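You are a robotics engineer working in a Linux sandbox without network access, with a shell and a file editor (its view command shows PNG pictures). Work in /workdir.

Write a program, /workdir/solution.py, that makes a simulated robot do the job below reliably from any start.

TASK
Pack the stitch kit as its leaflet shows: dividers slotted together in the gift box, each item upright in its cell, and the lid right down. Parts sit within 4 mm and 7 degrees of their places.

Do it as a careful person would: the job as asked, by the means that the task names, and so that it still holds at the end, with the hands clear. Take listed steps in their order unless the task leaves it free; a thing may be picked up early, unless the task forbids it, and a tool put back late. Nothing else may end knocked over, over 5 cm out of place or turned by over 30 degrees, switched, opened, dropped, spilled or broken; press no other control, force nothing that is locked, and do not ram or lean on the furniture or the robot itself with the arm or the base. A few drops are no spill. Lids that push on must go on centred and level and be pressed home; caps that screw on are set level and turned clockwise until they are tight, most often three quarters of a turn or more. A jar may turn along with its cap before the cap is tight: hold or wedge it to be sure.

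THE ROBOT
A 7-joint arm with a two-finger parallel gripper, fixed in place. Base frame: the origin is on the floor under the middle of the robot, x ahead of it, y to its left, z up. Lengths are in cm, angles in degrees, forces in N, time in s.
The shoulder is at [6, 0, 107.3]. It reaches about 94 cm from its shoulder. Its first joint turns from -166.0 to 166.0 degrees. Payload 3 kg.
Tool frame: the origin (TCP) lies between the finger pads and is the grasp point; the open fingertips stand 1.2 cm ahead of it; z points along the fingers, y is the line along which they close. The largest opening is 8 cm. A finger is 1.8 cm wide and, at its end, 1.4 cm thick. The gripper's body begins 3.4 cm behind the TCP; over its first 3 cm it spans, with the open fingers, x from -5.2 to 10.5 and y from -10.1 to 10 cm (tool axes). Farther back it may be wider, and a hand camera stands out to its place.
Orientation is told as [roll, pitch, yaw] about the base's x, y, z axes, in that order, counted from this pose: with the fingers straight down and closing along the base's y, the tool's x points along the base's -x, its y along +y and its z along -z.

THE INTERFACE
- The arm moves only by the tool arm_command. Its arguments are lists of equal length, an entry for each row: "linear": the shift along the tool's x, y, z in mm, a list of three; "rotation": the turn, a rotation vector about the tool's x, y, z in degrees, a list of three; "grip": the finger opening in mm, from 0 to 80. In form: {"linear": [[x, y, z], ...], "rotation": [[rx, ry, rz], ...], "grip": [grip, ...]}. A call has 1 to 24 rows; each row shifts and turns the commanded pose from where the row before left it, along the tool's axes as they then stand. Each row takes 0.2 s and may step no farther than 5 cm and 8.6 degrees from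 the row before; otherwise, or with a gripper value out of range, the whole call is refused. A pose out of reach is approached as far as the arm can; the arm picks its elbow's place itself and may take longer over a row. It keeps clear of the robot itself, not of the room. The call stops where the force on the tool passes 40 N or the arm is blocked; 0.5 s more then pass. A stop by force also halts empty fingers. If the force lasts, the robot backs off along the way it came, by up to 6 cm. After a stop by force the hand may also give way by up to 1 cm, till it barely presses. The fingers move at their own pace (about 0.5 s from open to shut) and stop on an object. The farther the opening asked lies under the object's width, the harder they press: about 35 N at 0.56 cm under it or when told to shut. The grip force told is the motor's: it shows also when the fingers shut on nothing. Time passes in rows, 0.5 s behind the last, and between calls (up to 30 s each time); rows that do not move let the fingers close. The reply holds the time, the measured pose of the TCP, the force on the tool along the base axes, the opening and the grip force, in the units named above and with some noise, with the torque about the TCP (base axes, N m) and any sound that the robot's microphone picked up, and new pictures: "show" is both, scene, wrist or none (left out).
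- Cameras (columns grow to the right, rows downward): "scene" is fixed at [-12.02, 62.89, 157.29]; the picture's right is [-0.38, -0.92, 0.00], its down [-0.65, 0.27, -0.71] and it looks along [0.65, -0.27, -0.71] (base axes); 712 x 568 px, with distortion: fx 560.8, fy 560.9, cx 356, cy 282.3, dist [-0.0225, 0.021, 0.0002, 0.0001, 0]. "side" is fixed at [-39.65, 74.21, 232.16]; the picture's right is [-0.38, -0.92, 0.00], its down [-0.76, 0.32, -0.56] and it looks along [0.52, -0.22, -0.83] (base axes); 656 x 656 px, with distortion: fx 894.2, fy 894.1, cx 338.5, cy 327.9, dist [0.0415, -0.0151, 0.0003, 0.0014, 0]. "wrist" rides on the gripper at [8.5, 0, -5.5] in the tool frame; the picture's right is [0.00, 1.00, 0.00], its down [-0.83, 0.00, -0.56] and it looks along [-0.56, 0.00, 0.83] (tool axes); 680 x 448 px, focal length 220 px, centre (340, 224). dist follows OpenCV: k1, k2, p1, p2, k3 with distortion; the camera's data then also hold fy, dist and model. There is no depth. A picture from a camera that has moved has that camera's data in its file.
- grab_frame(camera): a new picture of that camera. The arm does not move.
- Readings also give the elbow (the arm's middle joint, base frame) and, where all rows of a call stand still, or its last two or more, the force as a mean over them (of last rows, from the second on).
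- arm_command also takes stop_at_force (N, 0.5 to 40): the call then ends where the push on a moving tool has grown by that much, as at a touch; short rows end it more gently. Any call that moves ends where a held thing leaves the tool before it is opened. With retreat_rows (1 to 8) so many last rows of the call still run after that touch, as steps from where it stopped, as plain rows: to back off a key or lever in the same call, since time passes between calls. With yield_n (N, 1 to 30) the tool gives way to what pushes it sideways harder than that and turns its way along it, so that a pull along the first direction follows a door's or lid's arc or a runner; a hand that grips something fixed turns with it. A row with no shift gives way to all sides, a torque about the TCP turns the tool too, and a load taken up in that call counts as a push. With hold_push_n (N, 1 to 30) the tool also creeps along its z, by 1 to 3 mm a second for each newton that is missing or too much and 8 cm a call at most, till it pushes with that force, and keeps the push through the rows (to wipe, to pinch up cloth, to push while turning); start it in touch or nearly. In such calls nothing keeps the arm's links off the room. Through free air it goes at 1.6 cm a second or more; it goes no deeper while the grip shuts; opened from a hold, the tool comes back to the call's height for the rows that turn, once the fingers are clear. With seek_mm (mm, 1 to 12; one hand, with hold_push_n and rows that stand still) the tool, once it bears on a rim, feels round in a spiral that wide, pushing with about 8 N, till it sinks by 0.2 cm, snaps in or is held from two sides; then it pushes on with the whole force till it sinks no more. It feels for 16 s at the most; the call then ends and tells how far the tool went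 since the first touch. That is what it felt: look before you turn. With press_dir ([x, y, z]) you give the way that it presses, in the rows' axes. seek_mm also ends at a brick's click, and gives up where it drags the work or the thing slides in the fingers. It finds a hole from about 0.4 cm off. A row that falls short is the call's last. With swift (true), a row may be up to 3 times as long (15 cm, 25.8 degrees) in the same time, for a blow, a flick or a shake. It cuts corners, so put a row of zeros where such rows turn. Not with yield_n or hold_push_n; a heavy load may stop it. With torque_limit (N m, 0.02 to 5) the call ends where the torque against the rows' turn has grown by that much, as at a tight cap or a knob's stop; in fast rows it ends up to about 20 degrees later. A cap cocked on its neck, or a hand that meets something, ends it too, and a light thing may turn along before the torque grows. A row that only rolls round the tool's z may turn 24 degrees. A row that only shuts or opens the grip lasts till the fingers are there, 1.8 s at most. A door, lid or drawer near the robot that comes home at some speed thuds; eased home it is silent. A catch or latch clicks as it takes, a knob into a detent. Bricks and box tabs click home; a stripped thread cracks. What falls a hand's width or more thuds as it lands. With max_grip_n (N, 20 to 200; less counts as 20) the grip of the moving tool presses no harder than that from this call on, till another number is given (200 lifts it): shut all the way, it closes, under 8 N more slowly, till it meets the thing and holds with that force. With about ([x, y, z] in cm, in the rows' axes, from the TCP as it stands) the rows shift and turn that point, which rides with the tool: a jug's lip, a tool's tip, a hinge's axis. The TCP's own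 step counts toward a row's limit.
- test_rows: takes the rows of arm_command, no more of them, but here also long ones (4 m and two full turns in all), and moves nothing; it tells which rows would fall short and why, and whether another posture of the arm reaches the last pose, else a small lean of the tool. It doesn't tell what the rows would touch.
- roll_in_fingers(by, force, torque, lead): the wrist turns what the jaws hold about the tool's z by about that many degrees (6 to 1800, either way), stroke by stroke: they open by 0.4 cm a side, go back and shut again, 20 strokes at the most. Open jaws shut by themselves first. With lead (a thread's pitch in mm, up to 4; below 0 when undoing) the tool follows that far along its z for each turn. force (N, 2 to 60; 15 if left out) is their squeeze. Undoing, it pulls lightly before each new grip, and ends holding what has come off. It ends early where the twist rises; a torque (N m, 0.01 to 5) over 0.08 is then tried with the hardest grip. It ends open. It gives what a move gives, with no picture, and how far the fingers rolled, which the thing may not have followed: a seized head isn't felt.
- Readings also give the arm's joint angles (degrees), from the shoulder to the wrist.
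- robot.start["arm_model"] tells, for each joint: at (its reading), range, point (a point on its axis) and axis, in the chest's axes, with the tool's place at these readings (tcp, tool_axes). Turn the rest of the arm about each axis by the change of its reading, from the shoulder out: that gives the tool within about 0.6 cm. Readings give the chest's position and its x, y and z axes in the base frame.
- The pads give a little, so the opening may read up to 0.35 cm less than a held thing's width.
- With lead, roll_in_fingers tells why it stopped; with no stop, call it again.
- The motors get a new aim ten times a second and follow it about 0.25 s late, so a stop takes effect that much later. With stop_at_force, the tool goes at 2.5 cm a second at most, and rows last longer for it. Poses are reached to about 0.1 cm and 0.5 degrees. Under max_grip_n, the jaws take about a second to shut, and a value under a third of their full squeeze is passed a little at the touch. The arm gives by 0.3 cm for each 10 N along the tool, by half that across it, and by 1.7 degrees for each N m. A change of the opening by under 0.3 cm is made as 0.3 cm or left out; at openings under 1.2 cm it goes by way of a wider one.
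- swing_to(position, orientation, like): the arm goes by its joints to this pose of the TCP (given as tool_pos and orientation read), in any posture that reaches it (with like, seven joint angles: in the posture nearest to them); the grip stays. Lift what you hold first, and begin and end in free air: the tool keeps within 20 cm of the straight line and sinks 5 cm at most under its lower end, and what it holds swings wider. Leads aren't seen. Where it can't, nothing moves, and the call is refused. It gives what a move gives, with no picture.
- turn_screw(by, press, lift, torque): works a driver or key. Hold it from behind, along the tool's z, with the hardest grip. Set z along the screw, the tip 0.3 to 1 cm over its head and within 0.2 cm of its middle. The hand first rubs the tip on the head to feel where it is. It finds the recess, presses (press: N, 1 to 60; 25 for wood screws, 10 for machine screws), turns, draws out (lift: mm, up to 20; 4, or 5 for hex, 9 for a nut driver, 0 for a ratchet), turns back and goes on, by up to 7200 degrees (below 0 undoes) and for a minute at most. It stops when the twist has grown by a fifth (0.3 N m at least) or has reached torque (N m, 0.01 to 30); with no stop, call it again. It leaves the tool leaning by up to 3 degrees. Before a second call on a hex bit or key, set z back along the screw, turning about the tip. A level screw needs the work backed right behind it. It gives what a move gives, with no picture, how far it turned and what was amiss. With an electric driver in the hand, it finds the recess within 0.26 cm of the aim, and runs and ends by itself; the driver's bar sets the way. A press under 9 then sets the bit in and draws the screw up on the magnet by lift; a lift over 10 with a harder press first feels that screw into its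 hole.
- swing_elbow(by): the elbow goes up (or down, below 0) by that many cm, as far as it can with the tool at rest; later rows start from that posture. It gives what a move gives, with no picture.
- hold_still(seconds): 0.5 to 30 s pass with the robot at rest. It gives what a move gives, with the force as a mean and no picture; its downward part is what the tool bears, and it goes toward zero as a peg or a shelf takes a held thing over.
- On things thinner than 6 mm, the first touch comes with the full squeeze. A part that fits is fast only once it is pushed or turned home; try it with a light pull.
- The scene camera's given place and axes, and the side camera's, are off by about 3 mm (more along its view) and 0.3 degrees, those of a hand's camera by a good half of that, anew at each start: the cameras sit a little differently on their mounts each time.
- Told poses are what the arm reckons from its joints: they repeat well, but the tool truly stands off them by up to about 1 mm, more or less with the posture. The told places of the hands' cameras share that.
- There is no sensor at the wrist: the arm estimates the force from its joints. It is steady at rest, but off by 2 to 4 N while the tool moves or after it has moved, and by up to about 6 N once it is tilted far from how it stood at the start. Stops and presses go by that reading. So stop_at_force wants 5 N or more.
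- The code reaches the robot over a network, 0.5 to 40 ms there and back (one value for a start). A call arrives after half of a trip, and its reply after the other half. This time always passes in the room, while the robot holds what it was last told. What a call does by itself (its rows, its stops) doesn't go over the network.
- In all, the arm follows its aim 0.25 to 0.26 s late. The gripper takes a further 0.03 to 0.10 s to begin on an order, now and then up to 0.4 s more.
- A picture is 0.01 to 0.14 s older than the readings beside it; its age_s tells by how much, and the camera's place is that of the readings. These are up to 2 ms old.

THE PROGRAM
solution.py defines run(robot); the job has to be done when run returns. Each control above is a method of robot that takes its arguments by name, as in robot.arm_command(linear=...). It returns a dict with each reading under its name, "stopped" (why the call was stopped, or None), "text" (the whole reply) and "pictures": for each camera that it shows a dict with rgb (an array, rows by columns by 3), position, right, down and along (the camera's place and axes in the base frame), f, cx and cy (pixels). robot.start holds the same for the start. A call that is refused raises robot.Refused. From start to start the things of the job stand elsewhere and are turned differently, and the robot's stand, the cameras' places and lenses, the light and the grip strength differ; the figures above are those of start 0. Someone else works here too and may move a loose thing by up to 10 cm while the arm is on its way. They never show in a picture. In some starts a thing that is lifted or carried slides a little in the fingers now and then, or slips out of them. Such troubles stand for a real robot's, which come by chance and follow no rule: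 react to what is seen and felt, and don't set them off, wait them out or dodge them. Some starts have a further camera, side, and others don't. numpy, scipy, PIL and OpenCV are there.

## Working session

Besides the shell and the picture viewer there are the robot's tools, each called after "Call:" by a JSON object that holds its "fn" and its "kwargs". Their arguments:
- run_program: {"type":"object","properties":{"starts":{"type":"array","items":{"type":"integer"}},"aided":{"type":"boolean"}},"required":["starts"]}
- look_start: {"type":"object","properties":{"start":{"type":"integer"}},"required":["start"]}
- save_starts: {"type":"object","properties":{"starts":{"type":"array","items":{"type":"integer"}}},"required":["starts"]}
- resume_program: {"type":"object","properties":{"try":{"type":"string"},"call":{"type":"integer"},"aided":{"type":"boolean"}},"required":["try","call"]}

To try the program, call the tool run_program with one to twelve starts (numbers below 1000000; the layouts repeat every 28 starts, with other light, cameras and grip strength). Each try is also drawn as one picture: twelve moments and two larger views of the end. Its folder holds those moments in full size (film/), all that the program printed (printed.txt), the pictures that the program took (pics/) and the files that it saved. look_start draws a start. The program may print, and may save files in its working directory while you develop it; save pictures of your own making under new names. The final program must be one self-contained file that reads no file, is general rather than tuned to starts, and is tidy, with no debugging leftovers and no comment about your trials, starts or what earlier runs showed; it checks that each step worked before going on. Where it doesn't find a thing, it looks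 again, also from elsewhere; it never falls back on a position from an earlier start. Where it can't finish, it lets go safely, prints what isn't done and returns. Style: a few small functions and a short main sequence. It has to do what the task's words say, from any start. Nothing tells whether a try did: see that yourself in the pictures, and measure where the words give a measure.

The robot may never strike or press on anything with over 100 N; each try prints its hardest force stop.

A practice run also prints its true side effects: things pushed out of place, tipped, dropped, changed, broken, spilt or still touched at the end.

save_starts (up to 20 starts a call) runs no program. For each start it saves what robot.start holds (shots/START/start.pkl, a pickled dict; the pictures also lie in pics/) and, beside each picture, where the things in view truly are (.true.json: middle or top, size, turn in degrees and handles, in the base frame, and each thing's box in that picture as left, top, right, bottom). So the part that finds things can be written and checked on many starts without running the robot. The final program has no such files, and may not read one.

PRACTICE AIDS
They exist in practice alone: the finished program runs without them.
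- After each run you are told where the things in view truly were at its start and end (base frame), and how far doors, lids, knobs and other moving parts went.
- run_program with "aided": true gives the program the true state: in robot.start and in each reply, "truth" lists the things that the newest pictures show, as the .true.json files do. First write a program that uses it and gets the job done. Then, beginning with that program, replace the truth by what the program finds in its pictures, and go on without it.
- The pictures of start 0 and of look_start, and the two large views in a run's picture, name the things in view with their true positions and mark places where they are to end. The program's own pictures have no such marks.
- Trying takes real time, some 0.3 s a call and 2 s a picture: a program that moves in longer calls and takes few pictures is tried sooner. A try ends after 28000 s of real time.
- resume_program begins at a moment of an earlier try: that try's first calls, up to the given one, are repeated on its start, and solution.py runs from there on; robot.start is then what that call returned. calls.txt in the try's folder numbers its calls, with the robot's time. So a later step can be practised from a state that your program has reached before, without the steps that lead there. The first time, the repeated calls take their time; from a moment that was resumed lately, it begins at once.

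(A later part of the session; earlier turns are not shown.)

```bash
cd /workdir && ls && wc -l src/*.py && cat src/10_geom.py src/20_parts.py
```

```text
arm0.py
cov.py
dev_tail.py
devlog.py
edit.py
exp1.py
exp2.py
final.py
geo.py
held.py
m1.pkl
m1.py
m2.pkl
m2.py
m3.py
m4.py
m5.py
mk.sh
mont.py
moves.py
off.py
old
pics
runs
shots
solution.py
src
start0
summ.py
t1.py
t10.py
t11.py
t2.py
t3.py
t4.py
t5.py
t6.py
t7.py
t8.py
t9.py
v
vis0.py
   96 src/10_geom.py
  259 src/20_parts.py
  228 src/30_view.py
  174 src/40_bench.py
  137 src/50_arm.py
  203 src/60_moves.py
  287 src/70_job.py
 1384 total
"""Pack the stitch kit: dividers into the gift box, each item into its cell, then the lid.

Lengths are in cm and angles in degrees. A pose is a 4 x 4 matrix in the base frame.
Things are found by their colours and measured by fitting their edges in the wrist camera.
"""
import copy
import itertools
from typing import NamedTuple

import cv2
import numpy as np
from numpy.linalg import inv, norm
from scipy.spatial.transform import Rotation

X, Y, Z = np.eye(3)


# ---------------------------------------------------------------- geometry

def shift(x=0.0, y=0.0, z=0.0):
    pose = np.eye(4)
    pose[:3, 3] = x, y, z
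    return pose


def turn(axis, angle=1.0):
    """A turn about the origin by the rotation vector axis * angle."""
    pose = np.eye(4)
    pose[:3, :3] = Rotation.from_rotvec(np.multiply(axis, angle), degrees=True).as_matrix()
    return pose


def spot(pose):
    return pose[..., :3, 3]


def apply(pose, points):
    return points @ np.swapaxes(pose[..., :3, :3], -1, -2) + pose[..., None, :3, 3]


def local(pose, point):
    """A point of the base frame in the frame of the pose."""
    return (point - spot(pose)) @ pose[:3, :3]


def unit(vector):
    return vector / (norm(vector, axis=-1, keepdims=True) + 1e-12)


def heading(vector):
    return np.degrees(np.arctan2(vector[1], vector[0]))


def angle_between(a, b):
    return np.degrees(np.arccos(np.clip(unit(a) @ unit(b), -1, 1)))


def swing(a, b):
    """The shortest turn that takes direction a to direction b."""
    axis = np.cross(a, b)
    return turn(unit(axis) if norm(axis) > 1e-9 else X, angle_between(a, b))


def rotation_vector(pose):
    return Rotation.from_matrix(pose[:3, :3]).as_rotvec(degrees=True)


def corners(x, y, z):
    return np.array(list(itertools.product(x, y, z)), float)


def span(low, high, spacing):
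    return np.linspace(low, high, int(np.ceil((high - low) / spacing)) + 1)


def tilt_of(pose):
    return angle_between(pose[:3, 2], Z)


def placed(points, turns):
    """Each of the turns at each of the points."""
    poses = np.tile(turns, (len(points), 1, 1, 1))
    poses[..., :3, 3] += points[:, None]
    return poses.reshape(-1, 4, 4)


def solid_distance(points, half):
    """Signed distance to a block with three half sizes, or to a cylinder with radius and half height."""
    if len(half) == 2:
        points = np.stack([norm(points[..., :2], axis=-1), points[..., 2]], axis=-1)
    beyond = np.abs(points) - half
    return norm(np.maximum(beyond, 0), axis=-1) + np.minimum(beyond.max(-1), 0)


def yaws(step, stop=180):
    return np.array([turn(Z, yaw) for yaw in range(0, stop, step)])


# ---------------------------------------------------------------- the parts and their shapes

GREENER, REDDER = np.array([-1.0, 1.0, 0.0]), np.array([1.0, 0.0, -1.0])
SIDES = [(k, side * (X, Y)[k], (Y, X)[k]) for k in (0, 1) for side in (-1, 1)]


def line(start, end, outward=(0, 0, 0), spacing=0.4):
    """Samples of an edge: rows of point, direction and the side on which the part's tint ends, if it does."""
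    start, end = np.array(start, float), np.array(end, float)
    count = max(3, int(norm(end - start) / spacing))
    points = start + np.outer((np.arange(count) + 0.5) / count, end - start)
    return np.stack(np.broadcast_arrays(points, unit(end - start), outward), axis=1)


def side_of(half, k, out, along, outward=(0, 0, 0), spacing=0.4):
    """The edge along one of the SIDES of a rectangle."""
    middle, run = half[k] * out, half[1 - k] * along
    return line(middle - run, middle + run, outward, spacing)


def patch(points, normal=Z):
    """Samples of a surface: rows of point and normal. One without a normal shows from all sides."""
    return np.stack(np.broadcast_arrays(points, normal), axis=1)


def border(half, height, spacing, facing=0):
    """Surface samples round a rectangle that face up (0), outward (1) or inward (-1)."""
    return np.concatenate([patch(side_of(half, k, out, along, spacing=spacing)[:, 0] + height * Z,
                                 facing * out if facing else Z) for k, out, along in SIDES])


class Part:
    """A thing at a pose.

    skin: pairs of colour and surface samples; solids: pairs of offset and half sizes;
    alike: the turns that leave it looking the same; lying: its tilt when it has fallen over.
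    """
    name, pose, colour, skin, solids, tint, alike, lying = "", None, "", [], [], GREENER, yaws(180, 360), 90

    def distance(self, points):
        return np.min([solid_distance(local(self.pose @ offset, points), half) for offset, half in self.solids], axis=0)

    def hulls(self):
        """Points round each of the solids, in the part's own frame."""
        return [apply(offset, corners(*np.outer(half, (-1, 1)))) for offset, half in self.solids]


class Pads(Part):
    """The black finger pads in the tool frame; the wrist camera is calibrated on them."""

    def __init__(self, opening):
        self.half = opening / 2

    def edges(self, _eye):
        back, front, top, tip = -0.82, 0.89, -0.65, 0.83
        runs = [((back, 0.25, top), (back, 0.8, top)), ((front, 0.3, tip), (front, 0.75, tip)),
                ((-0.65, 0.79, top), (0.65, 0.79, top)), ((front, 0.915, -0.5), (front, 0.905, 0.7))]
        return np.concatenate([line(*((np.array(run) + self.half * Y) * (1, s, 1)), spacing=0.1)
                               for run in runs for s in (-1, 1)])


class Mat(Part):
    """The work mat, with the origin in the middle of its top, and the table under it."""
    name, thickness = "mat", 1.2

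    def __init__(self, half=(40, 17), pose=None):
        self.half, self.pose = np.array(half, float), pose
        self.skin = [("not wood", border(self.half - 1.2, 0, 3)), ("wood", border(self.half + 1.5, -self.thickness, 3))]
        self.solids = [(shift(z=-5), (*half, 5)), (shift(z=-5 - self.thickness), (200, 200, 5))]

    def inset(self, points):
        """How far inside its edge the points lie."""
        return (self.half - np.abs(local(self.pose, points)[..., :2])).min(-1)

    def sides(self):
        """Its four sides: left, right, front and back."""
        return [MatSide(self.half[1 - k], self.pose @ shift(*self.half[k] * out) @ turn(Z, heading(out) + 90))
                for k, out, _ in SIDES]


class MatSide(Part):
    """Origin in the middle of one of the mat's upper edges; y points inward."""

    def __init__(self, half_length, pose):
        self.half_length, self.pose, along = half_length, pose, span(-half_length, half_length, 2)
        self.skin = [("not wood", patch(corners(along, [0.3], [0]))),
                     ("wood", patch(corners(along, (-1, -1.6), [-Mat.thickness])))]

    def edges(self, eye):
        level = -Mat.thickness * (eye[1] < 0)
        return line((-self.half_length, 0, level), (self.half_length, 0, level), -Y, 0.7)


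class Leaflet(Part):
    """Origin in the middle of its foot; it leans back towards y."""
    name, lean = "leaflet", turn(X, -29)
    pictures = corners((-16, -14, -11, -4, -2, 2, 4, 8.5, 11, 16, 19), [0], (3.3, 6.6))
    margins = np.vstack([corners(span(-20, 20, 4), [0], [0.5]), corners((-20.5, -19, -7.5, 20.7), [0], (2, 5, 8))])
    skin = [("teal", patch(apply(lean, pictures), -lean[:3, 1])), ("white", patch(apply(lean, margins), -lean[:3, 1])),
            ("wood", patch(corners(span(-20, 20, 4), [-0.8], [0])))]
    solids = [(lean @ shift(0, 4, 12), (22, 4.7, 19.5))]


class Box(Part):
    """Origin in the middle of the rim; x runs along it and y away from the wall with the sticker."""
    name, outer, inner, height, depth = "gift box", (10.9, 5.65), (10.6, 5.35), 4.6, 4.2
    skin = [("teal", np.vstack([border(outer, -0.7, 2, 1), border(outer, -3.5, 2, 1), border(inner, -0.7, 2, -1)])),
            ("not teal", np.vstack([patch(corners(span(-7, 7, 2), (-2, 0, 2), [-3])), border((12, 6.8), -0.5, 3)]))]
    solids = [(shift(-10.75, 0, -2.3), (0.15, 5.65, 2.3)), (shift(10.75, 0, -2.3), (0.15, 5.65, 2.3)),
              (shift(0, -5.5, -2.3), (10.9, 0.15, 2.3)), (shift(0, 5.5, -2.3), (10.9, 0.15, 2.3))]

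    def edges(self, eye):
        edges = []
        for k, out, along in SIDES:
            if eye @ out > self.outer[k] + 1:
                edges += [side_of(half, k, out, along, spacing=0.6) for half in (self.inner, self.outer)]
            elif eye @ out > self.inner[k] + 0.15:
                edges.append(side_of(self.inner, k, out, along, Z - out))
            else:
                edges.append(side_of(self.outer, k, out, along, Z + out))
        return np.concatenate(edges)


class Lid(Part):
    """Origin in the middle of its top, under the knot of the bow."""
    name, outer, height, thickness, seat = "lid", (11.35, 6.1), 1.9, 2.16, shift(z=0.28)
    skin = [("teal", patch(corners((-10.5, -7, -2.5, 2.5, 7, 10.5), (-5.3, -2.8, 2.8, 5.3), [0]))),
            ("ribbon", patch(corners((-10.5, -9, -7.5, 7.5, 9, 10.5), [0], [0]))),
            ("ribbon", patch(corners([0], (-5.3, -4.5, -3.7, 3.7, 4.5, 5.3), [0])))]
    solids = [(shift(z=-0.95), (*outer, 0.95)), (shift(z=0.85), (4.5, 1.1, 0.85))]

    def edges(self, eye):
        edges = []
        for k, out, along in SIDES:
            if eye @ out < self.outer[k]:
                edges.append(side_of(self.outer, k, out, along, out + Z))
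            end = self.outer[k] * out
            edges += [line(0.5 * end + 0.8 * side, end + 0.8 * side, -side, 0.25) for side in (-along, along)]
        return np.concatenate(edges)


class Divider(Part):
    """Origin in its middle, x along it; slots are open at the top (mouth 1) or the bottom (-1)."""
    tint, half_height, thickness = REDDER, 1.5, 0.3

    def __init__(self, name, half_length, slots, mouth, seat):
        self.name, self.half_length, self.seat = name, half_length, shift(z=1.5 - Box.depth) @ seat
        notch = [(-0.35, 1.5), (-0.19, 1.2), (-0.19, 0), (0.19, 0), (0.19, 1.2), (0.35, 1.5)]
        slotted = [(-half_length, 1.3), (0.15 - half_length, 1.5), *((s + x, z) for s in slots for x, z in notch),
                   (half_length - 0.15, 1.5), (half_length, 1.3)]
        self.outline = np.insert(mouth * np.array([*slotted, (half_length, -1.5), (-half_length, -1.5)]), 1, 0, axis=1)
        self.solids = [(np.eye(4), (half_length, 0.15, 1.5))]
        self.skin = []
        for end in (-1, 1):
            along, beyond = end * span(0.5, half_length - 0.3, 0.8), end * (half_length + np.array([0.5, 0.8, 1.1]))
            faces = [patch(corners(along, [0.15 * side], (-0.5, 0.8)), side * Y) for side in (-1, 1)]
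            self.skin += [("brown", np.vstack(faces)), ("not brown", patch(corners(beyond, [0], (0.5, 1.4)), 0 * Z))]

    def edges(self, eye):
        starts, ends = self.outline, np.roll(self.outline, -1, 0)
        normals = unit(np.cross(ends - starts, Y))
        facing = ((eye - starts) * normals).sum(1) > 0
        edges = []
        for i, (start, end) in enumerate(zip(starts, ends)):
            edges += [line(start + s * 0.15 * Y, end + s * 0.15 * Y, normals[i] + s * Y)
                      for s in (-1, 1) if (s * eye[1] > 0.15) != facing[i]]
            if facing[i] != facing[i - 1]:
                edges.append(line(start - 0.1 * Y, start + 0.1 * Y, normals[i] + normals[i - 1]))
        return np.concatenate(edges)


class Stand(Part):
    """The blocks between which a divider stands at first; it has the pose of that divider."""
    name = "stand"

    def __init__(self, divider):
        self.pose = divider.pose
        self.solids = [(shift(side * (divider.half_length - 1.65), 0, -1), (0.95, 1.15, 0.5)) for side in (-1, 1)]


class Item(Part):
    """A round item about its z axis: a profile of (radius, height) from top to bottom, and its bands' colours."""

    def __init__(self, name, profile, colours, cell, raised=0.0):
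        self.name, self.profile, self.colours = name, np.array(profile, float), colours
        self.radius, self.half_height = self.profile.max(0)
        self.thickness, self.solids = 2 * self.radius, [(np.eye(4), (self.radius, self.half_height))]
        self.seat = shift(4.3 * cell[0], 2.75 * cell[1], self.half_height + raised - Box.depth)
        self.normals = unit(np.diff(self.profile, axis=0)[:, ::-1] * (-1, 1))
        self.lying = 90 + np.degrees(np.arcsin(self.normals[-2, 1])).clip(0)
        self.alike = np.array([turn(X, flip) for flip in ((0, 180) if colours[0] == colours[-1] == "black" else [0])])
        bands = {}
        for upper, lower, normal, colour in zip(self.profile, self.profile[1:], self.normals, colours):
            count = int(norm(lower - upper) / 0.9 + 0.6)
            for share in (np.arange(count) + 0.5) / max(count, 1):
                radius, height = upper + share * (lower - upper)
                points, radial = self.ring(radius, height, int(4 + 6 * radius))
                bands.setdefault(colour, []).append(patch(points, normal[0] * radial + normal[1] * Z))
        self.skin = [(colour, np.concatenate(rings)) for colour, rings in bands.items()]
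        self.colour = min(bands, key=lambda colour: colour in ("pale", "cream"))
        if self.colour == "steel":    # it mirrors its surroundings, so it shows by its rim alone
            rim, middle = (patch(self.ring(radius, self.half_height, 16)[0]) for radius in (self.radius, 0.8))
            self.skin += [("edge", rim), ("not edge", middle), ("not yellow", middle)]

    @staticmethod
    def ring(radius, height, count):
        angles = np.arange(count) * 2 * np.pi / count
        radial = np.transpose([np.cos(angles), np.sin(angles), 0 * angles])
        return radius * radial + height * Z, radial

    def hulls(self):
        return [np.concatenate([self.ring(radius, height, 12)[0] for radius, height in self.profile[1:-1]])]

    def resting(self, tilt):
        """The pose in which it touches the ground at the origin's height when tilted about y."""
        lean = turn(Y, tilt)
        return shift(z=-apply(lean, self.hulls()[0])[:, 2].min()) @ lean

    def edges(self, eye):
        edges = []
        for i in range(1, len(self.colours)):
            points, radial = self.ring(*self.profile[i], int(8 + 20 * self.profile[i, 0]))
            above, below = (((eye - points) * (r * radial + z * Z)).sum(1) > 0 for r, z in self.normals[i - 1:i + 1])
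            shown = above | below if self.colours[i - 1] != self.colours[i] else above != below
            edges.append(np.stack([points, np.cross(Z, radial), 0 * points], axis=1)[shown])
        for upper, lower, (r, z) in zip(self.profile, self.profile[1:], self.normals):
            cosine = (r * upper[0] + z * (upper[1] - eye[2])) / (r * norm(eye[:2]) + 1e-9)
            if abs(cosine) < 1 and upper[1] - lower[1] > 0.4:
                for side in (-1, 1):
                    angle = np.arctan2(eye[1], eye[0]) + side * np.arccos(cosine)
                    radial = np.array([np.cos(angle), np.sin(angle), 0])
                    edges.append(line(*(r * radial + z * Z for r, z in (upper, lower)), spacing=0.25))
        return np.concatenate(edges)


def spool(colour, cell):
    top, end = [(0, 1.9), (0.28, 1.9), (0.95, 1.9), (1.39, 1.9), (1.39, 1.62)], ["black", colour, "cream", "cream"]
    return Item(colour + " spool", top + [(r, -z) for r, z in top[::-1]], end + [colour] + end[::-1], cell)


def kit_dividers():
    return [Divider("long divider", 10.5, (-6.45, -2.15, 2.15, 6.45), 1, np.eye(4)),
            *(Divider("short divider", 5.25, [0], -1, shift(x) @ turn(Z, 90)) for x in (-2.15, 2.15, -6.45, 6.45))]


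def kit_items():
    """The items in the leaflet's order. A cell is (column, row): the row by the sticker is -1, the other 1."""
    tin = [(1.65, 0.83), (1.65, -0.85), (0, -0.85)]
    return [*(spool(colour, (2 - i, 1)) for i, colour in enumerate(("purple", "blue", "green", "yellow", "red"))),
            Item("pin tin", [(0, 0.85), *tin], ["steel"] * 3, (-1, -1)),
            Item("tape measure", [(0, 0.85), (0.71, 0.85), (1.72, 0.82), (1.72, -0.82), (0, -0.85)],
                 ["pale", "orange", "orange", "orange"], (1, -1)),
            Item("thimble", [(0, 1.1), (0.5, 1.1), (0.78, 0.6), (0.92, -1.1), (0, -1.1)], ["brass"] * 4, (0, -1)),
            Item("bead pot", [(0, 1.85), (1.5, 1.85), (1.5, 1.0), (1.45, -1.85), (0, -1.85)],
                 ["pale", "pale", "pink", "pink"], (-2, -1)),
            spool("black", (2, -1)),
            Item("white tin", [(0, 0.85), (1.17, 0.85), *tin], ["yellow", "pale", "pale", "pale"], (-1, -1), 1.7)]
```

```bash
cd /workdir && cat src/30_view.py src/40_bench.py
```

```text
# ---------------------------------------------------------------- pictures: colours and edges

# hue, its tolerance, least and most saturation, least and most brightness
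COLOURS = {"red": (0, 5, 0.65, 1, 0.15, 1), "orange": (26, 12, 0.48, 1, 0.35, 1), "brown": (32, 8, 0.5, 1, 0.15, 1),
           "wood": (26, 12, 0.16, 0.45, 0.4, 1), "brass": (44, 14, 0.4, 1, 0.12, 1),
           "yellow": (50, 12, 0.45, 1, 0.3, 1), "green": (116, 16, 0.27, 1, 0.12, 1),
           "teal": (168, 32, 0.14, 0.55, 0.12, 1), "blue": (223, 10, 0.45, 1, 0.12, 1),
           "purple": (278, 20, 0.33, 1, 0.12, 1), "pink": (338, 13, 0.3, 0.72, 0.25, 1),
           "black": (0, 180, 0, 1, 0, 0.25), "white": (0, 180, 0, 0.15, 0.75, 1), "cream": (0, 180, 0, 0.45, 0.5, 1),
           "pale": (0, 180, 0, 0.2, 0.35, 1), "steel": (0, 180, 0, 0.35, 0, 1), "ribbon": (332, 22, 0.2, 0.8, 0.25, 1)}


class View:
    """One picture with the place of its camera. free tells for each pixel how far the sight is unobstructed."""

    def __init__(self, picture, camera=None, gains=None):
        self.rgb = np.asarray(picture["rgb"], np.float32)
        self.camera = told_camera(picture) if camera is None else camera
        self.eye = spot(self.camera)
        self.focal = np.array([picture["f"], picture.get("fy", picture["f"])])
        self.centre = np.array([picture["cx"], picture["cy"]]) - 0.5
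        self.radial = picture.get("dist", (0, 0))[:2]
        self.free = np.zeros(self.rgb.shape[:2], np.float32)
        self.free[2:-2, 2:-2] = 300
        self.balance(grey_gains(self.palest()) if gains is None else gains)

    def project(self, points):
        ahead = local(self.camera, points)
        flat = ahead[..., :2] / np.maximum(ahead[..., 2:], 0.01)
        if any(self.radial):
            square = np.minimum((flat ** 2).sum(-1, keepdims=True), 1)
            flat = flat * (1 + square * (self.radial[0] + square * self.radial[1]))
        return flat * self.focal + self.centre

    def shows(self, points):
        """The pixels of some points, and whether the points are in plain sight."""
        pixels = self.project(points)
        return pixels, sample(self.free, pixels) > norm(points - self.eye, axis=-1) + 0.1

    def covered(self, points, margin):
        """The rows and columns of the pixels that a convex thing covers."""
        mask, points = np.zeros(self.free.shape, np.uint8), points[local(self.camera, points)[:, 2] > 0.1]
        if len(points):
            hull = cv2.convexHull(np.clip(self.project(points), -5000, 5000).round().astype(np.int32))
            cv2.polylines(cv2.fillConvexPoly(mask, hull, 1), [hull], True, 1, 2 * margin)
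        return np.nonzero(mask)

    def without(self, parts):
        """The same picture, with what lies on or behind some parts left out."""
        view = copy.copy(self)
        view.free = self.free.copy()
        for part in parts:
            for (offset, half), hull in zip(part.solids, part.hulls()):
                rows, columns = self.covered(apply(part.pose, hull), 1)
                camera, half = inv(part.pose @ offset) @ self.camera, np.array([half[0], *half][-3:])
                rays = np.insert((np.column_stack([columns, rows]) - self.centre) / self.focal, 2, 1, axis=1)
                rays = unit(rays @ camera[:3, :3].T) + 1e-9
                entry = ((-half * np.sign(rays) - spot(camera)) / rays).max(1)
                farthest = norm(apply(part.pose, hull) - self.eye, axis=1).max()
                view.free[rows, columns] = np.minimum(view.free[rows, columns], np.minimum(entry, farthest))
        return view

    def balance(self, gains):
        balanced = np.minimum(cv2.GaussianBlur(self.rgb, (3, 3), 0.6) * np.float32(gains) / 255, 1)
        self.hsv, self.maps = cv2.split(cv2.cvtColor(balanced, cv2.COLOR_RGB2HSV)), {}

    def palest(self):
        """The colours of the palest pixels that are not overexposed."""
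        colours = self.rgb[self.rgb.max(2) < 250]
        return colours[colours.min(1) >= np.percentile(colours.min(1), 90)]

    def colours_at(self, points):
        pixels, seen = self.shows(points)
        return sample(self.rgb, pixels)[seen]

    def colour(self, name):
        """For each pixel, how well it has a colour, from 0 to 1."""
        if name.startswith("not "):
            return 1 - self.colour(name[4:])
        if name == "edge" and name not in self.maps:
            slopes = [cv2.Sobel(self.hsv[2] ** 0.5, -1, *order) for order in ((1, 0), (0, 1))]
            self.maps[name] = cv2.GaussianBlur(np.clip(6 * np.hypot(*slopes) - 0.4, 0, 1), (3, 3), 0)
        if name not in self.maps:
            (hue, saturation, value), (middle, tolerance, *limits) = self.hsv, COLOURS[name]
            misses = [(np.abs((hue - middle + 180) % 360 - 180) - tolerance) / 80,
                      limits[0] - saturation, saturation - limits[1], limits[2] - value, value - limits[3]]
            self.maps[name] = np.clip(1 - 10 * np.max(misses, axis=0), 0, 1)
        return self.maps[name]


def grey_gains(colours):
    """The gains for red, green and blue that make most of these colours grey."""
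    typical = np.median(colours, axis=0)
    return np.clip(typical.max() / typical, 1, 1.5)


def told_camera(picture):
    camera = shift(*picture["position"])
    axes = np.transpose([picture["right"], picture["down"], picture["along"]])
    camera[:3, :3] = Rotation.from_matrix(axes).as_matrix()
    return camera


def sample(image, pixels):
    """Bilinear values of an image at pixel places; zero outside it."""
    flat = np.clip(pixels, -9, 9999).reshape(-1, 1, 2).astype(np.float32)
    parts = [cv2.remap(image, flat[i:i + 30000], None, cv2.INTER_LINEAR) for i in range(0, len(flat), 30000)]
    return np.concatenate(parts or [[]]).reshape(pixels.shape[:-1] + image.shape[2:])


def coloured(views, colour, points):
    """Those of the points at or beside which a colour shows in most of the pictures that see them."""
    votes = 0
    for view in views:
        pixels, seen = view.shows(points)
        votes = votes + seen * (sample(cv2.dilate(view.colour(colour), np.ones((7, 7))), pixels) - 0.45)
    return points[votes > 0]


def likeness(views, part, poses):
    """How well the pictures' colours bear out each of the poses, from 0 to 1."""
    if len(poses) > 2000:
        return np.concatenate([likeness(views, part, some) for some in np.array_split(poses, 2)])
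    shares = []
    for colour, skin in part.skin:
        points, normals = apply(poses, skin[:, 0]), skin[:, 1] @ np.swapaxes(poses[:, :3, :3], 1, 2)
        weight, match = 0.2, 0.14
        for view in views:
            pixels, seen = view.shows(points)
            facing = np.maximum((unit(view.eye - points) * normals).sum(-1) - 0.1, 0) + (norm(skin[:, 1], axis=1) == 0)
            doubt = 0.15 * facing.sum(1) / len(views)
            weight = weight + (facing * seen).sum(1) + doubt
            match = match + (facing * seen * sample(view.colour(colour), pixels)).sum(1) + 0.25 * doubt
        shares.append(match / weight)
    return np.prod([np.ones(len(poses)), *shares], axis=0) ** (1 / max(len(shares), 1))


def climb(views, part, poses, slack):
    """For each of the poses, that of the best likeness nearby; slack is as for fit."""
    random = np.random.default_rng(0)
    for scale in (1, 0.7, 0.5, 0.3, 0.2):
        steps = np.vstack([np.zeros(6), random.normal(size=(40, 6)) * slack * scale])
        moves = np.tile(np.eye(4), (len(steps), 1, 1))
        moves[:, :3, 3], moves[:, :3, :3] = steps[:, :3], Rotation.from_rotvec(steps[:, 3:], degrees=True).as_matrix()
        scores = likeness(views, part, (poses[:, None] @ moves).reshape(-1, 4, 4)).reshape(len(poses), len(moves))
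        poses = poses @ moves[scores.argmax(1)]
    return poses


def likeliest(views, part, poses, count):
    """The few poses that have the best likeness and are not all alike."""
    scores, chosen = likeness(views, part, poses), []
    while len(chosen) < count and scores.max(initial=0) > 0.3:
        chosen.append(scores.argmax())
        difference = np.abs(poses - poses[chosen[-1]])
        scores[(spot(difference).max(1) < 1) & (difference[:, :3, 2].max(1) < 0.6)] = 0
    return poses[chosen]


def match_edges(view, pose, edges, tint, radius):
    """For each edge sample: the offset to the picture's edge, its weight, and whether it is in view.

    The last result holds the offset's derivatives by a shift and a turn in the part's own axes.
    """
    def at(points):
        return view.project(apply(pose, points))

    points = edges[:, 0]
    pixels, seen = view.shows(apply(pose, points))
    along = unit(at(points + 0.01 * edges[:, 1]) - pixels)
    across = along[:, ::-1] * [-1, 1]
    steps = np.arange(-radius - 1, radius + 1.01, 0.25)
    ray = pixels[:, None] + steps[:, None] * across[:, None]
    profile = sum(sample(view.rgb, ray + k * along[:, None]) for k in (-1, 0, 1)) / 3
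    rise, steps = profile[:, 8:] - profile[:, :-8], steps[4:-4]
    side = np.sign(((at(points + 0.01 * edges[:, 2]) - pixels) * across).sum(1))[:, None]
    strength = np.where(side == 0, norm(rise, axis=2), np.maximum(-side * (rise @ tint), 0))
    inner = strength[:, 1:-1]
    peaks = np.where((inner >= strength[:, :-2]) & (inner >= strength[:, 2:]), inner, 0)
    best = np.argmax(np.sqrt(peaks) * np.exp(-0.5 * (steps[1:-1] / radius) ** 2), axis=1)
    peak = peaks[np.arange(len(best)), best]
    crest = np.maximum(strength - 0.7 * peak[:, None], 0) * (np.abs(steps - steps[best + 1, None]) < 1.6)
    offset = crest @ steps / (crest.sum(1) + 1e-9)
    slope = np.transpose([((at(points + 0.001 * axis) - pixels) * across).sum(1) / 0.001 for axis in np.eye(3)])
    weight = np.minimum(peak / np.where(side[:, 0] == 0, 28, 16), 1) ** 2 * seen
    return offset, weight, seen, np.hstack([slope, np.radians(np.cross(points, slope))])


def fit(views, part, pose, slack, radii=(6, 4, 3, 2, 2)):
    """Refine a pose till the part's edges lie on the pictures'.

    slack tells how far it may plausibly shift and turn along its own axes.
    Returns a score, which is the share of the edges that were found times the likeness, and the pose.
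    """
    stiffness, moved = 1 / (np.square(slack) + 1e-6), np.zeros(6)
    edges = [part.edges(local(pose, view.eye)) for view in views]
    for radius in radii:
        found = [match_edges(view, pose, some, part.tint, radius) for view, some in zip(views, edges)]
        offset, weight, seen, slope = (np.concatenate(column) for column in zip(*found))
        step = np.zeros(6)
        for scale in (1.0, 0.5, 0.3, 0.3):
            trust = slope.T * weight / (1 + ((offset - slope @ step) / (scale * radius)) ** 2)
            step = np.linalg.solve(trust @ slope + np.diag(stiffness), trust @ offset - stiffness * moved)
        moved += step
        pose = pose @ shift(*step[:3]) @ turn(step[3:])
    agreement = weight * np.exp(-0.5 * (offset - slope @ step) ** 2)
    share = agreement.sum() / max(seen.sum(), 0.5 * len(seen) / len(views))
    return share * likeness(views, part, pose[None])[0], pose


def best(results):
    """The best of some pairs of score and pose."""
    return max(results, key=lambda result: result[0], default=(0.0, None))


def refit(views, part, pose, slack):
    """The best fit from the pose and from beside it."""
    nudges = [np.zeros(3)] + [0.3 * side * axis for axis, free in zip(np.eye(3), slack) if free > 0.3 for side in (-1, 1)]
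    return best(fit(views, part, pose @ shift(*nudge), slack) for nudge in nudges)


def search(views, part, poses, slack):
    """The best score and pose that can be reached from some rough poses."""
    climbed = climb(views, part, likeliest(views, part, poses, 10), slack)
    score, pose = best(fit(views, part, pose, slack) for pose in likeliest(views, part, climbed, 3))
    return refit(views, part, pose, slack) if score > 0.15 else (score, pose)


# ---------------------------------------------------------------- where the things are

SHOULDER = np.array([6.0, 0.0, 107.3])
FOUND, SURE = 0.27, 0.5    # the scores from which a thing counts as seen, and as surely seen
# how far a pose may be off, along and about a part's own axes
ON_GROUND = np.array([0.5, 0.5, 0.02, 0, 0, 2.5])
UPRIGHT = np.array([0.4, 0.4, 0.02, 0, 0, 0])
LYING = np.array([0.05, 0.4, 0.4, 12, 0, 0])
FLAT = np.array([0.4, 0.03, 0.4, 0, 4, 0])
ASKEW = np.array([0.4, 0.4, 0.4, 8, 8, 4])


class Unfinished(Exception):
    """A step of the job cannot be done."""


class Bench:
    """The things on the table, as last seen."""

    def __init__(self):
        self.box, self.lid, self.mat, self.leaflet = Box(), Lid(), Mat(), Leaflet()
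        self.dividers, self.items = kit_dividers(), kit_items()
        self.parts = [self.lid, *self.dividers, *self.items]
        self.stands, self.packed = [], []

    def things(self, *but):
        things = [self.mat, self.leaflet, self.box, *self.stands, *self.parts]
        return [thing for thing in things if thing.pose is not None and thing not in but]

    def clearance(self, points, *but):
        """The distance of each point from the nearest thing."""
        return np.min([thing.distance(points) for thing in self.things(*but)], axis=0)

    def seat(self, part):
        return self.box.pose @ part.seat

    def update(self, part, pose):
        """Take a part to be at a pose, or at one that is alike and nearer to how it was.

        A spool first seen lying has toppled off the mat, top first. What is packed goes along with the box.
        """
        before = part.pose
        if before is None:
            side = min(self.mat.sides(), key=lambda side: local(side.pose, spot(pose))[1])
            before = side.pose @ turn(X, 90)
        poses, axis = pose @ part.alike, 2 if isinstance(part, Item) else 0
        part.pose = poses[np.argmax(poses[:, :3, axis] @ before[:3, axis] + 2 * poses[:, 2, 2])]
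        if isinstance(part, Item):
            yaw = heading(part.pose[:3, 2] + 1e-4 * self.box.pose[:3, 1])
            part.pose = shift(*spot(pose)) @ turn(Z, yaw) @ turn(Y, tilt_of(part.pose))
        for inside in self.packed if part is self.box else ():
            inside.pose = part.pose @ inv(before) @ inside.pose

    def in_box(self, points, margin=0):
        return (np.abs(local(self.box.pose, points)[..., :2]) - margin < Box.outer).all(-1)

    def ground(self, points):
        """The points, brought down to the table, the mat or the floor of the box."""
        height = self.mat.pose[2, 3] - Mat.thickness * (self.mat.inset(points) < 0)
        return np.column_stack([points[:, :2], np.where(self.in_box(points), self.box.pose[2, 3] - Box.depth, height)])

    def grid(self, spacing, margin=0):
        """Points on the ground over the mat and a margin round it."""
        return self.ground(apply(self.mat.pose, corners(*(span(-h - margin, h + margin, spacing) for h in self.mat.half), [0])))

    def spot_box(self, views, around, reach, heights):
        """Search round a point for the box, before the height of the table is known."""
        across = span(-reach, reach, 2.5)
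        points = around + corners(across, across, heights)
        points = points[(norm(points - SHOULDER, axis=1) < 95) & (points[:, 0] > -20)]
        score, pose = search(views, self.box, placed(points, yaws(15)), (1, 1, 1, 0, 0, 5))
        if score > FOUND:
            self.box.pose = pose if pose[:3, 1] @ (spot(pose) - SHOULDER) > 0 else pose @ turn(Z, 180)
        return score > FOUND

    def spot_furniture(self, views):
        """Find the mat under the box, and the leaflet behind it."""
        slants = np.array([turn(Z, yaw) for yaw in range(-30, 31, 5)])
        poses = self.box.pose @ placed(corners(span(-12, 12, 1.5), span(-12, 12, 1.5), [-Box.height]), slants[2:-2])
        poses = poses[[likeness(views, self.mat, poses).argmax()]]
        self.mat.pose = climb(views, self.mat, poses, (1, 1, 0, 0, 0, 2))[0]
        across = placed(np.outer(span(-4, 4, 0.3), Y), np.array([turn(Z, yaw) for yaw in range(-3, 4)]))
        sides = [search(views, side, side.pose @ across, (0, 0.3, 0, 0, 0, 0.5)) for side in self.mat.sides()]
        note("mat", *(score for score, _ in sides))
        if min(score for score, _ in sides) < 0.1:
            raise Unfinished("the mat cannot be seen")
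        front = sides[2][1]
        left, right, _, back = (local(front, spot(pose)) for _, pose in sides)
        self.mat = Mat(((right[0] - left[0]) / 2, back[1] / 2), front @ shift((left[0] + right[0]) / 2, back[1] / 2))
        poses = self.mat.pose @ placed(corners(span(-30, 30, 1.5), span(17, 38, 1), [-Mat.thickness]), slants)
        poses = poses[[likeness(views, self.leaflet, poses).argmax()]]
        self.leaflet.pose = climb(views, self.leaflet, poses, (1, 0.7, 0, 0, 0, 3))[0]

    def rough_poses(self, views, part):
        """The ways in which a part may rest, the commonest first: poses at which its colour shows, and their slack."""
        square, level = turn(Z, heading(self.mat.pose[:3, 0])), self.mat.pose[2, 3]

        def showing(colour, points, height, turns):
            return placed(coloured(views, colour, points + height * Z), square @ turns)

        if part is self.box:
            points = self.grid(1.5, -2) * (1, 1, 0) + (level + Box.height) * Z
            yield placed(points[norm(points - spot(part.pose), axis=1) < 16], square @ yaws(12)), 1.6 * ON_GROUND
        elif part is self.lid:
            for height, slack in ((0, ON_GROUND), (2, ASKEW), (4, ASKEW)):
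                yield showing("ribbon", self.grid(1, 4) * (1, 1, 0), level + Lid.height + height, yaws(10)), slack
        elif isinstance(part, Divider):
            flat = yaws(15, 360) @ turn(X, 90)
            yield showing("brown", self.grid(0.5), 1.5, yaws(15)), ON_GROUND
            yield showing("brown", self.grid(1, 6), 0.15, flat), FLAT
            yield showing("brown", self.grid(1, 6), 1, flat), ASKEW
            yield showing("brown", self.grid(1, 6) * (1, 1, 0), level + 4, flat), ASKEW
        else:
            band = dict(part.skin)[part.colour][:, 0, 2].mean()
            yield showing(part.colour, self.grid(0.5, 9), part.half_height + band, shift(z=-band)[None]), UPRIGHT
            lying = turn(Y, part.lying)
            yield showing(part.colour, self.grid(0.7, 9), part.resting(part.lying)[2, 3], yaws(30, 360) @ lying), LYING
            leaning = turn(Z, -90) @ part.resting(28)[None]
            yield np.vstack([side.pose @ placed(corners(span(-side.half_length, side.half_length, 0.5), (-0.4, -0.9),
                                                        [-Mat.thickness]), leaning) for side in self.mat.sides()]), ASKEW
            in_box = self.grid(0.8)[self.in_box(self.grid(0.8))]
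            for height, tilt in ((2.8, 30), (4.4, 10), (4.4, 90)):
                yield showing(part.colour, in_box, height, yaws(45, 360) @ turn(Y, tilt)), ASKEW

    def find(self, views, part):
        """Search for a part in all the ways in which it may rest; returns the score and the pose."""
        found = (0.0, None)
        for poses, slack in self.rough_poses(views, part):
            score, pose = search(views, part, poses, slack)
            found = best([found, (score * (0.85 if slack is ASKEW else 1), pose)])
            if found[0] > 0.7:
                break
        return found

    def slack(self, part):
        """In which ways a part's pose can be off, as it rests."""
        sunk = apply(part.pose, part.hulls()[0])[:, 2].min() - self.ground(spot(part.pose)[None])[0, 2]
        if part is self.box or abs(sunk) < 0.25 and tilt_of(part.pose) < 0.5:
            return UPRIGHT if isinstance(part, Item) else ON_GROUND
        if abs(sunk) < 0.25 and abs(tilt_of(part.pose) - part.lying) < 0.5:
            return LYING if isinstance(part, Item) else FLAT
        return ASKEW

    def apart(self, views, part):
        """The pictures without the other things."""
        others = [] if part is self.box else self.things(part, self.mat)
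        return [view.without(others) for view in views]

    def follow(self, views, part):
        """Measure a part again, where it was or wherever it has gone; returns whether it was seen."""
        views = self.apart(views, part)
        score, pose = refit(views, part, part.pose, self.slack(part))
        note("follow", part.name, score, pv(inv(part.pose) @ pose))
        if score < SURE or part is self.box or tilt_of(pose) > 0.5:
            score, pose = best([(1.1 * score, pose), self.find(views, part)])
            note("   then", score, pv(inv(part.pose) @ pose))
        if score > FOUND:
            self.update(part, pose)
        return score > FOUND

    def survey(self, views, parts):
        """Search for those of some parts that are not where they were; one that is not seen has no pose."""
        for part in parts:
            if part.pose is not None:
                score, pose = refit(self.apart(views, part), part, part.pose, self.slack(part))
                part.pose = pose if score > SURE else None
        for least in (SURE, FOUND):
            for part in sorted(parts, key=lambda part: part.colour == "steel"):
                score, pose = self.find(self.apart(views, part), part) if part.pose is None else (0, None)
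                if score > least:
                    note("found", part.name, score, local(self.box.pose, spot(pose)), tilt_of(pose))
                    self.update(part, pose)
```

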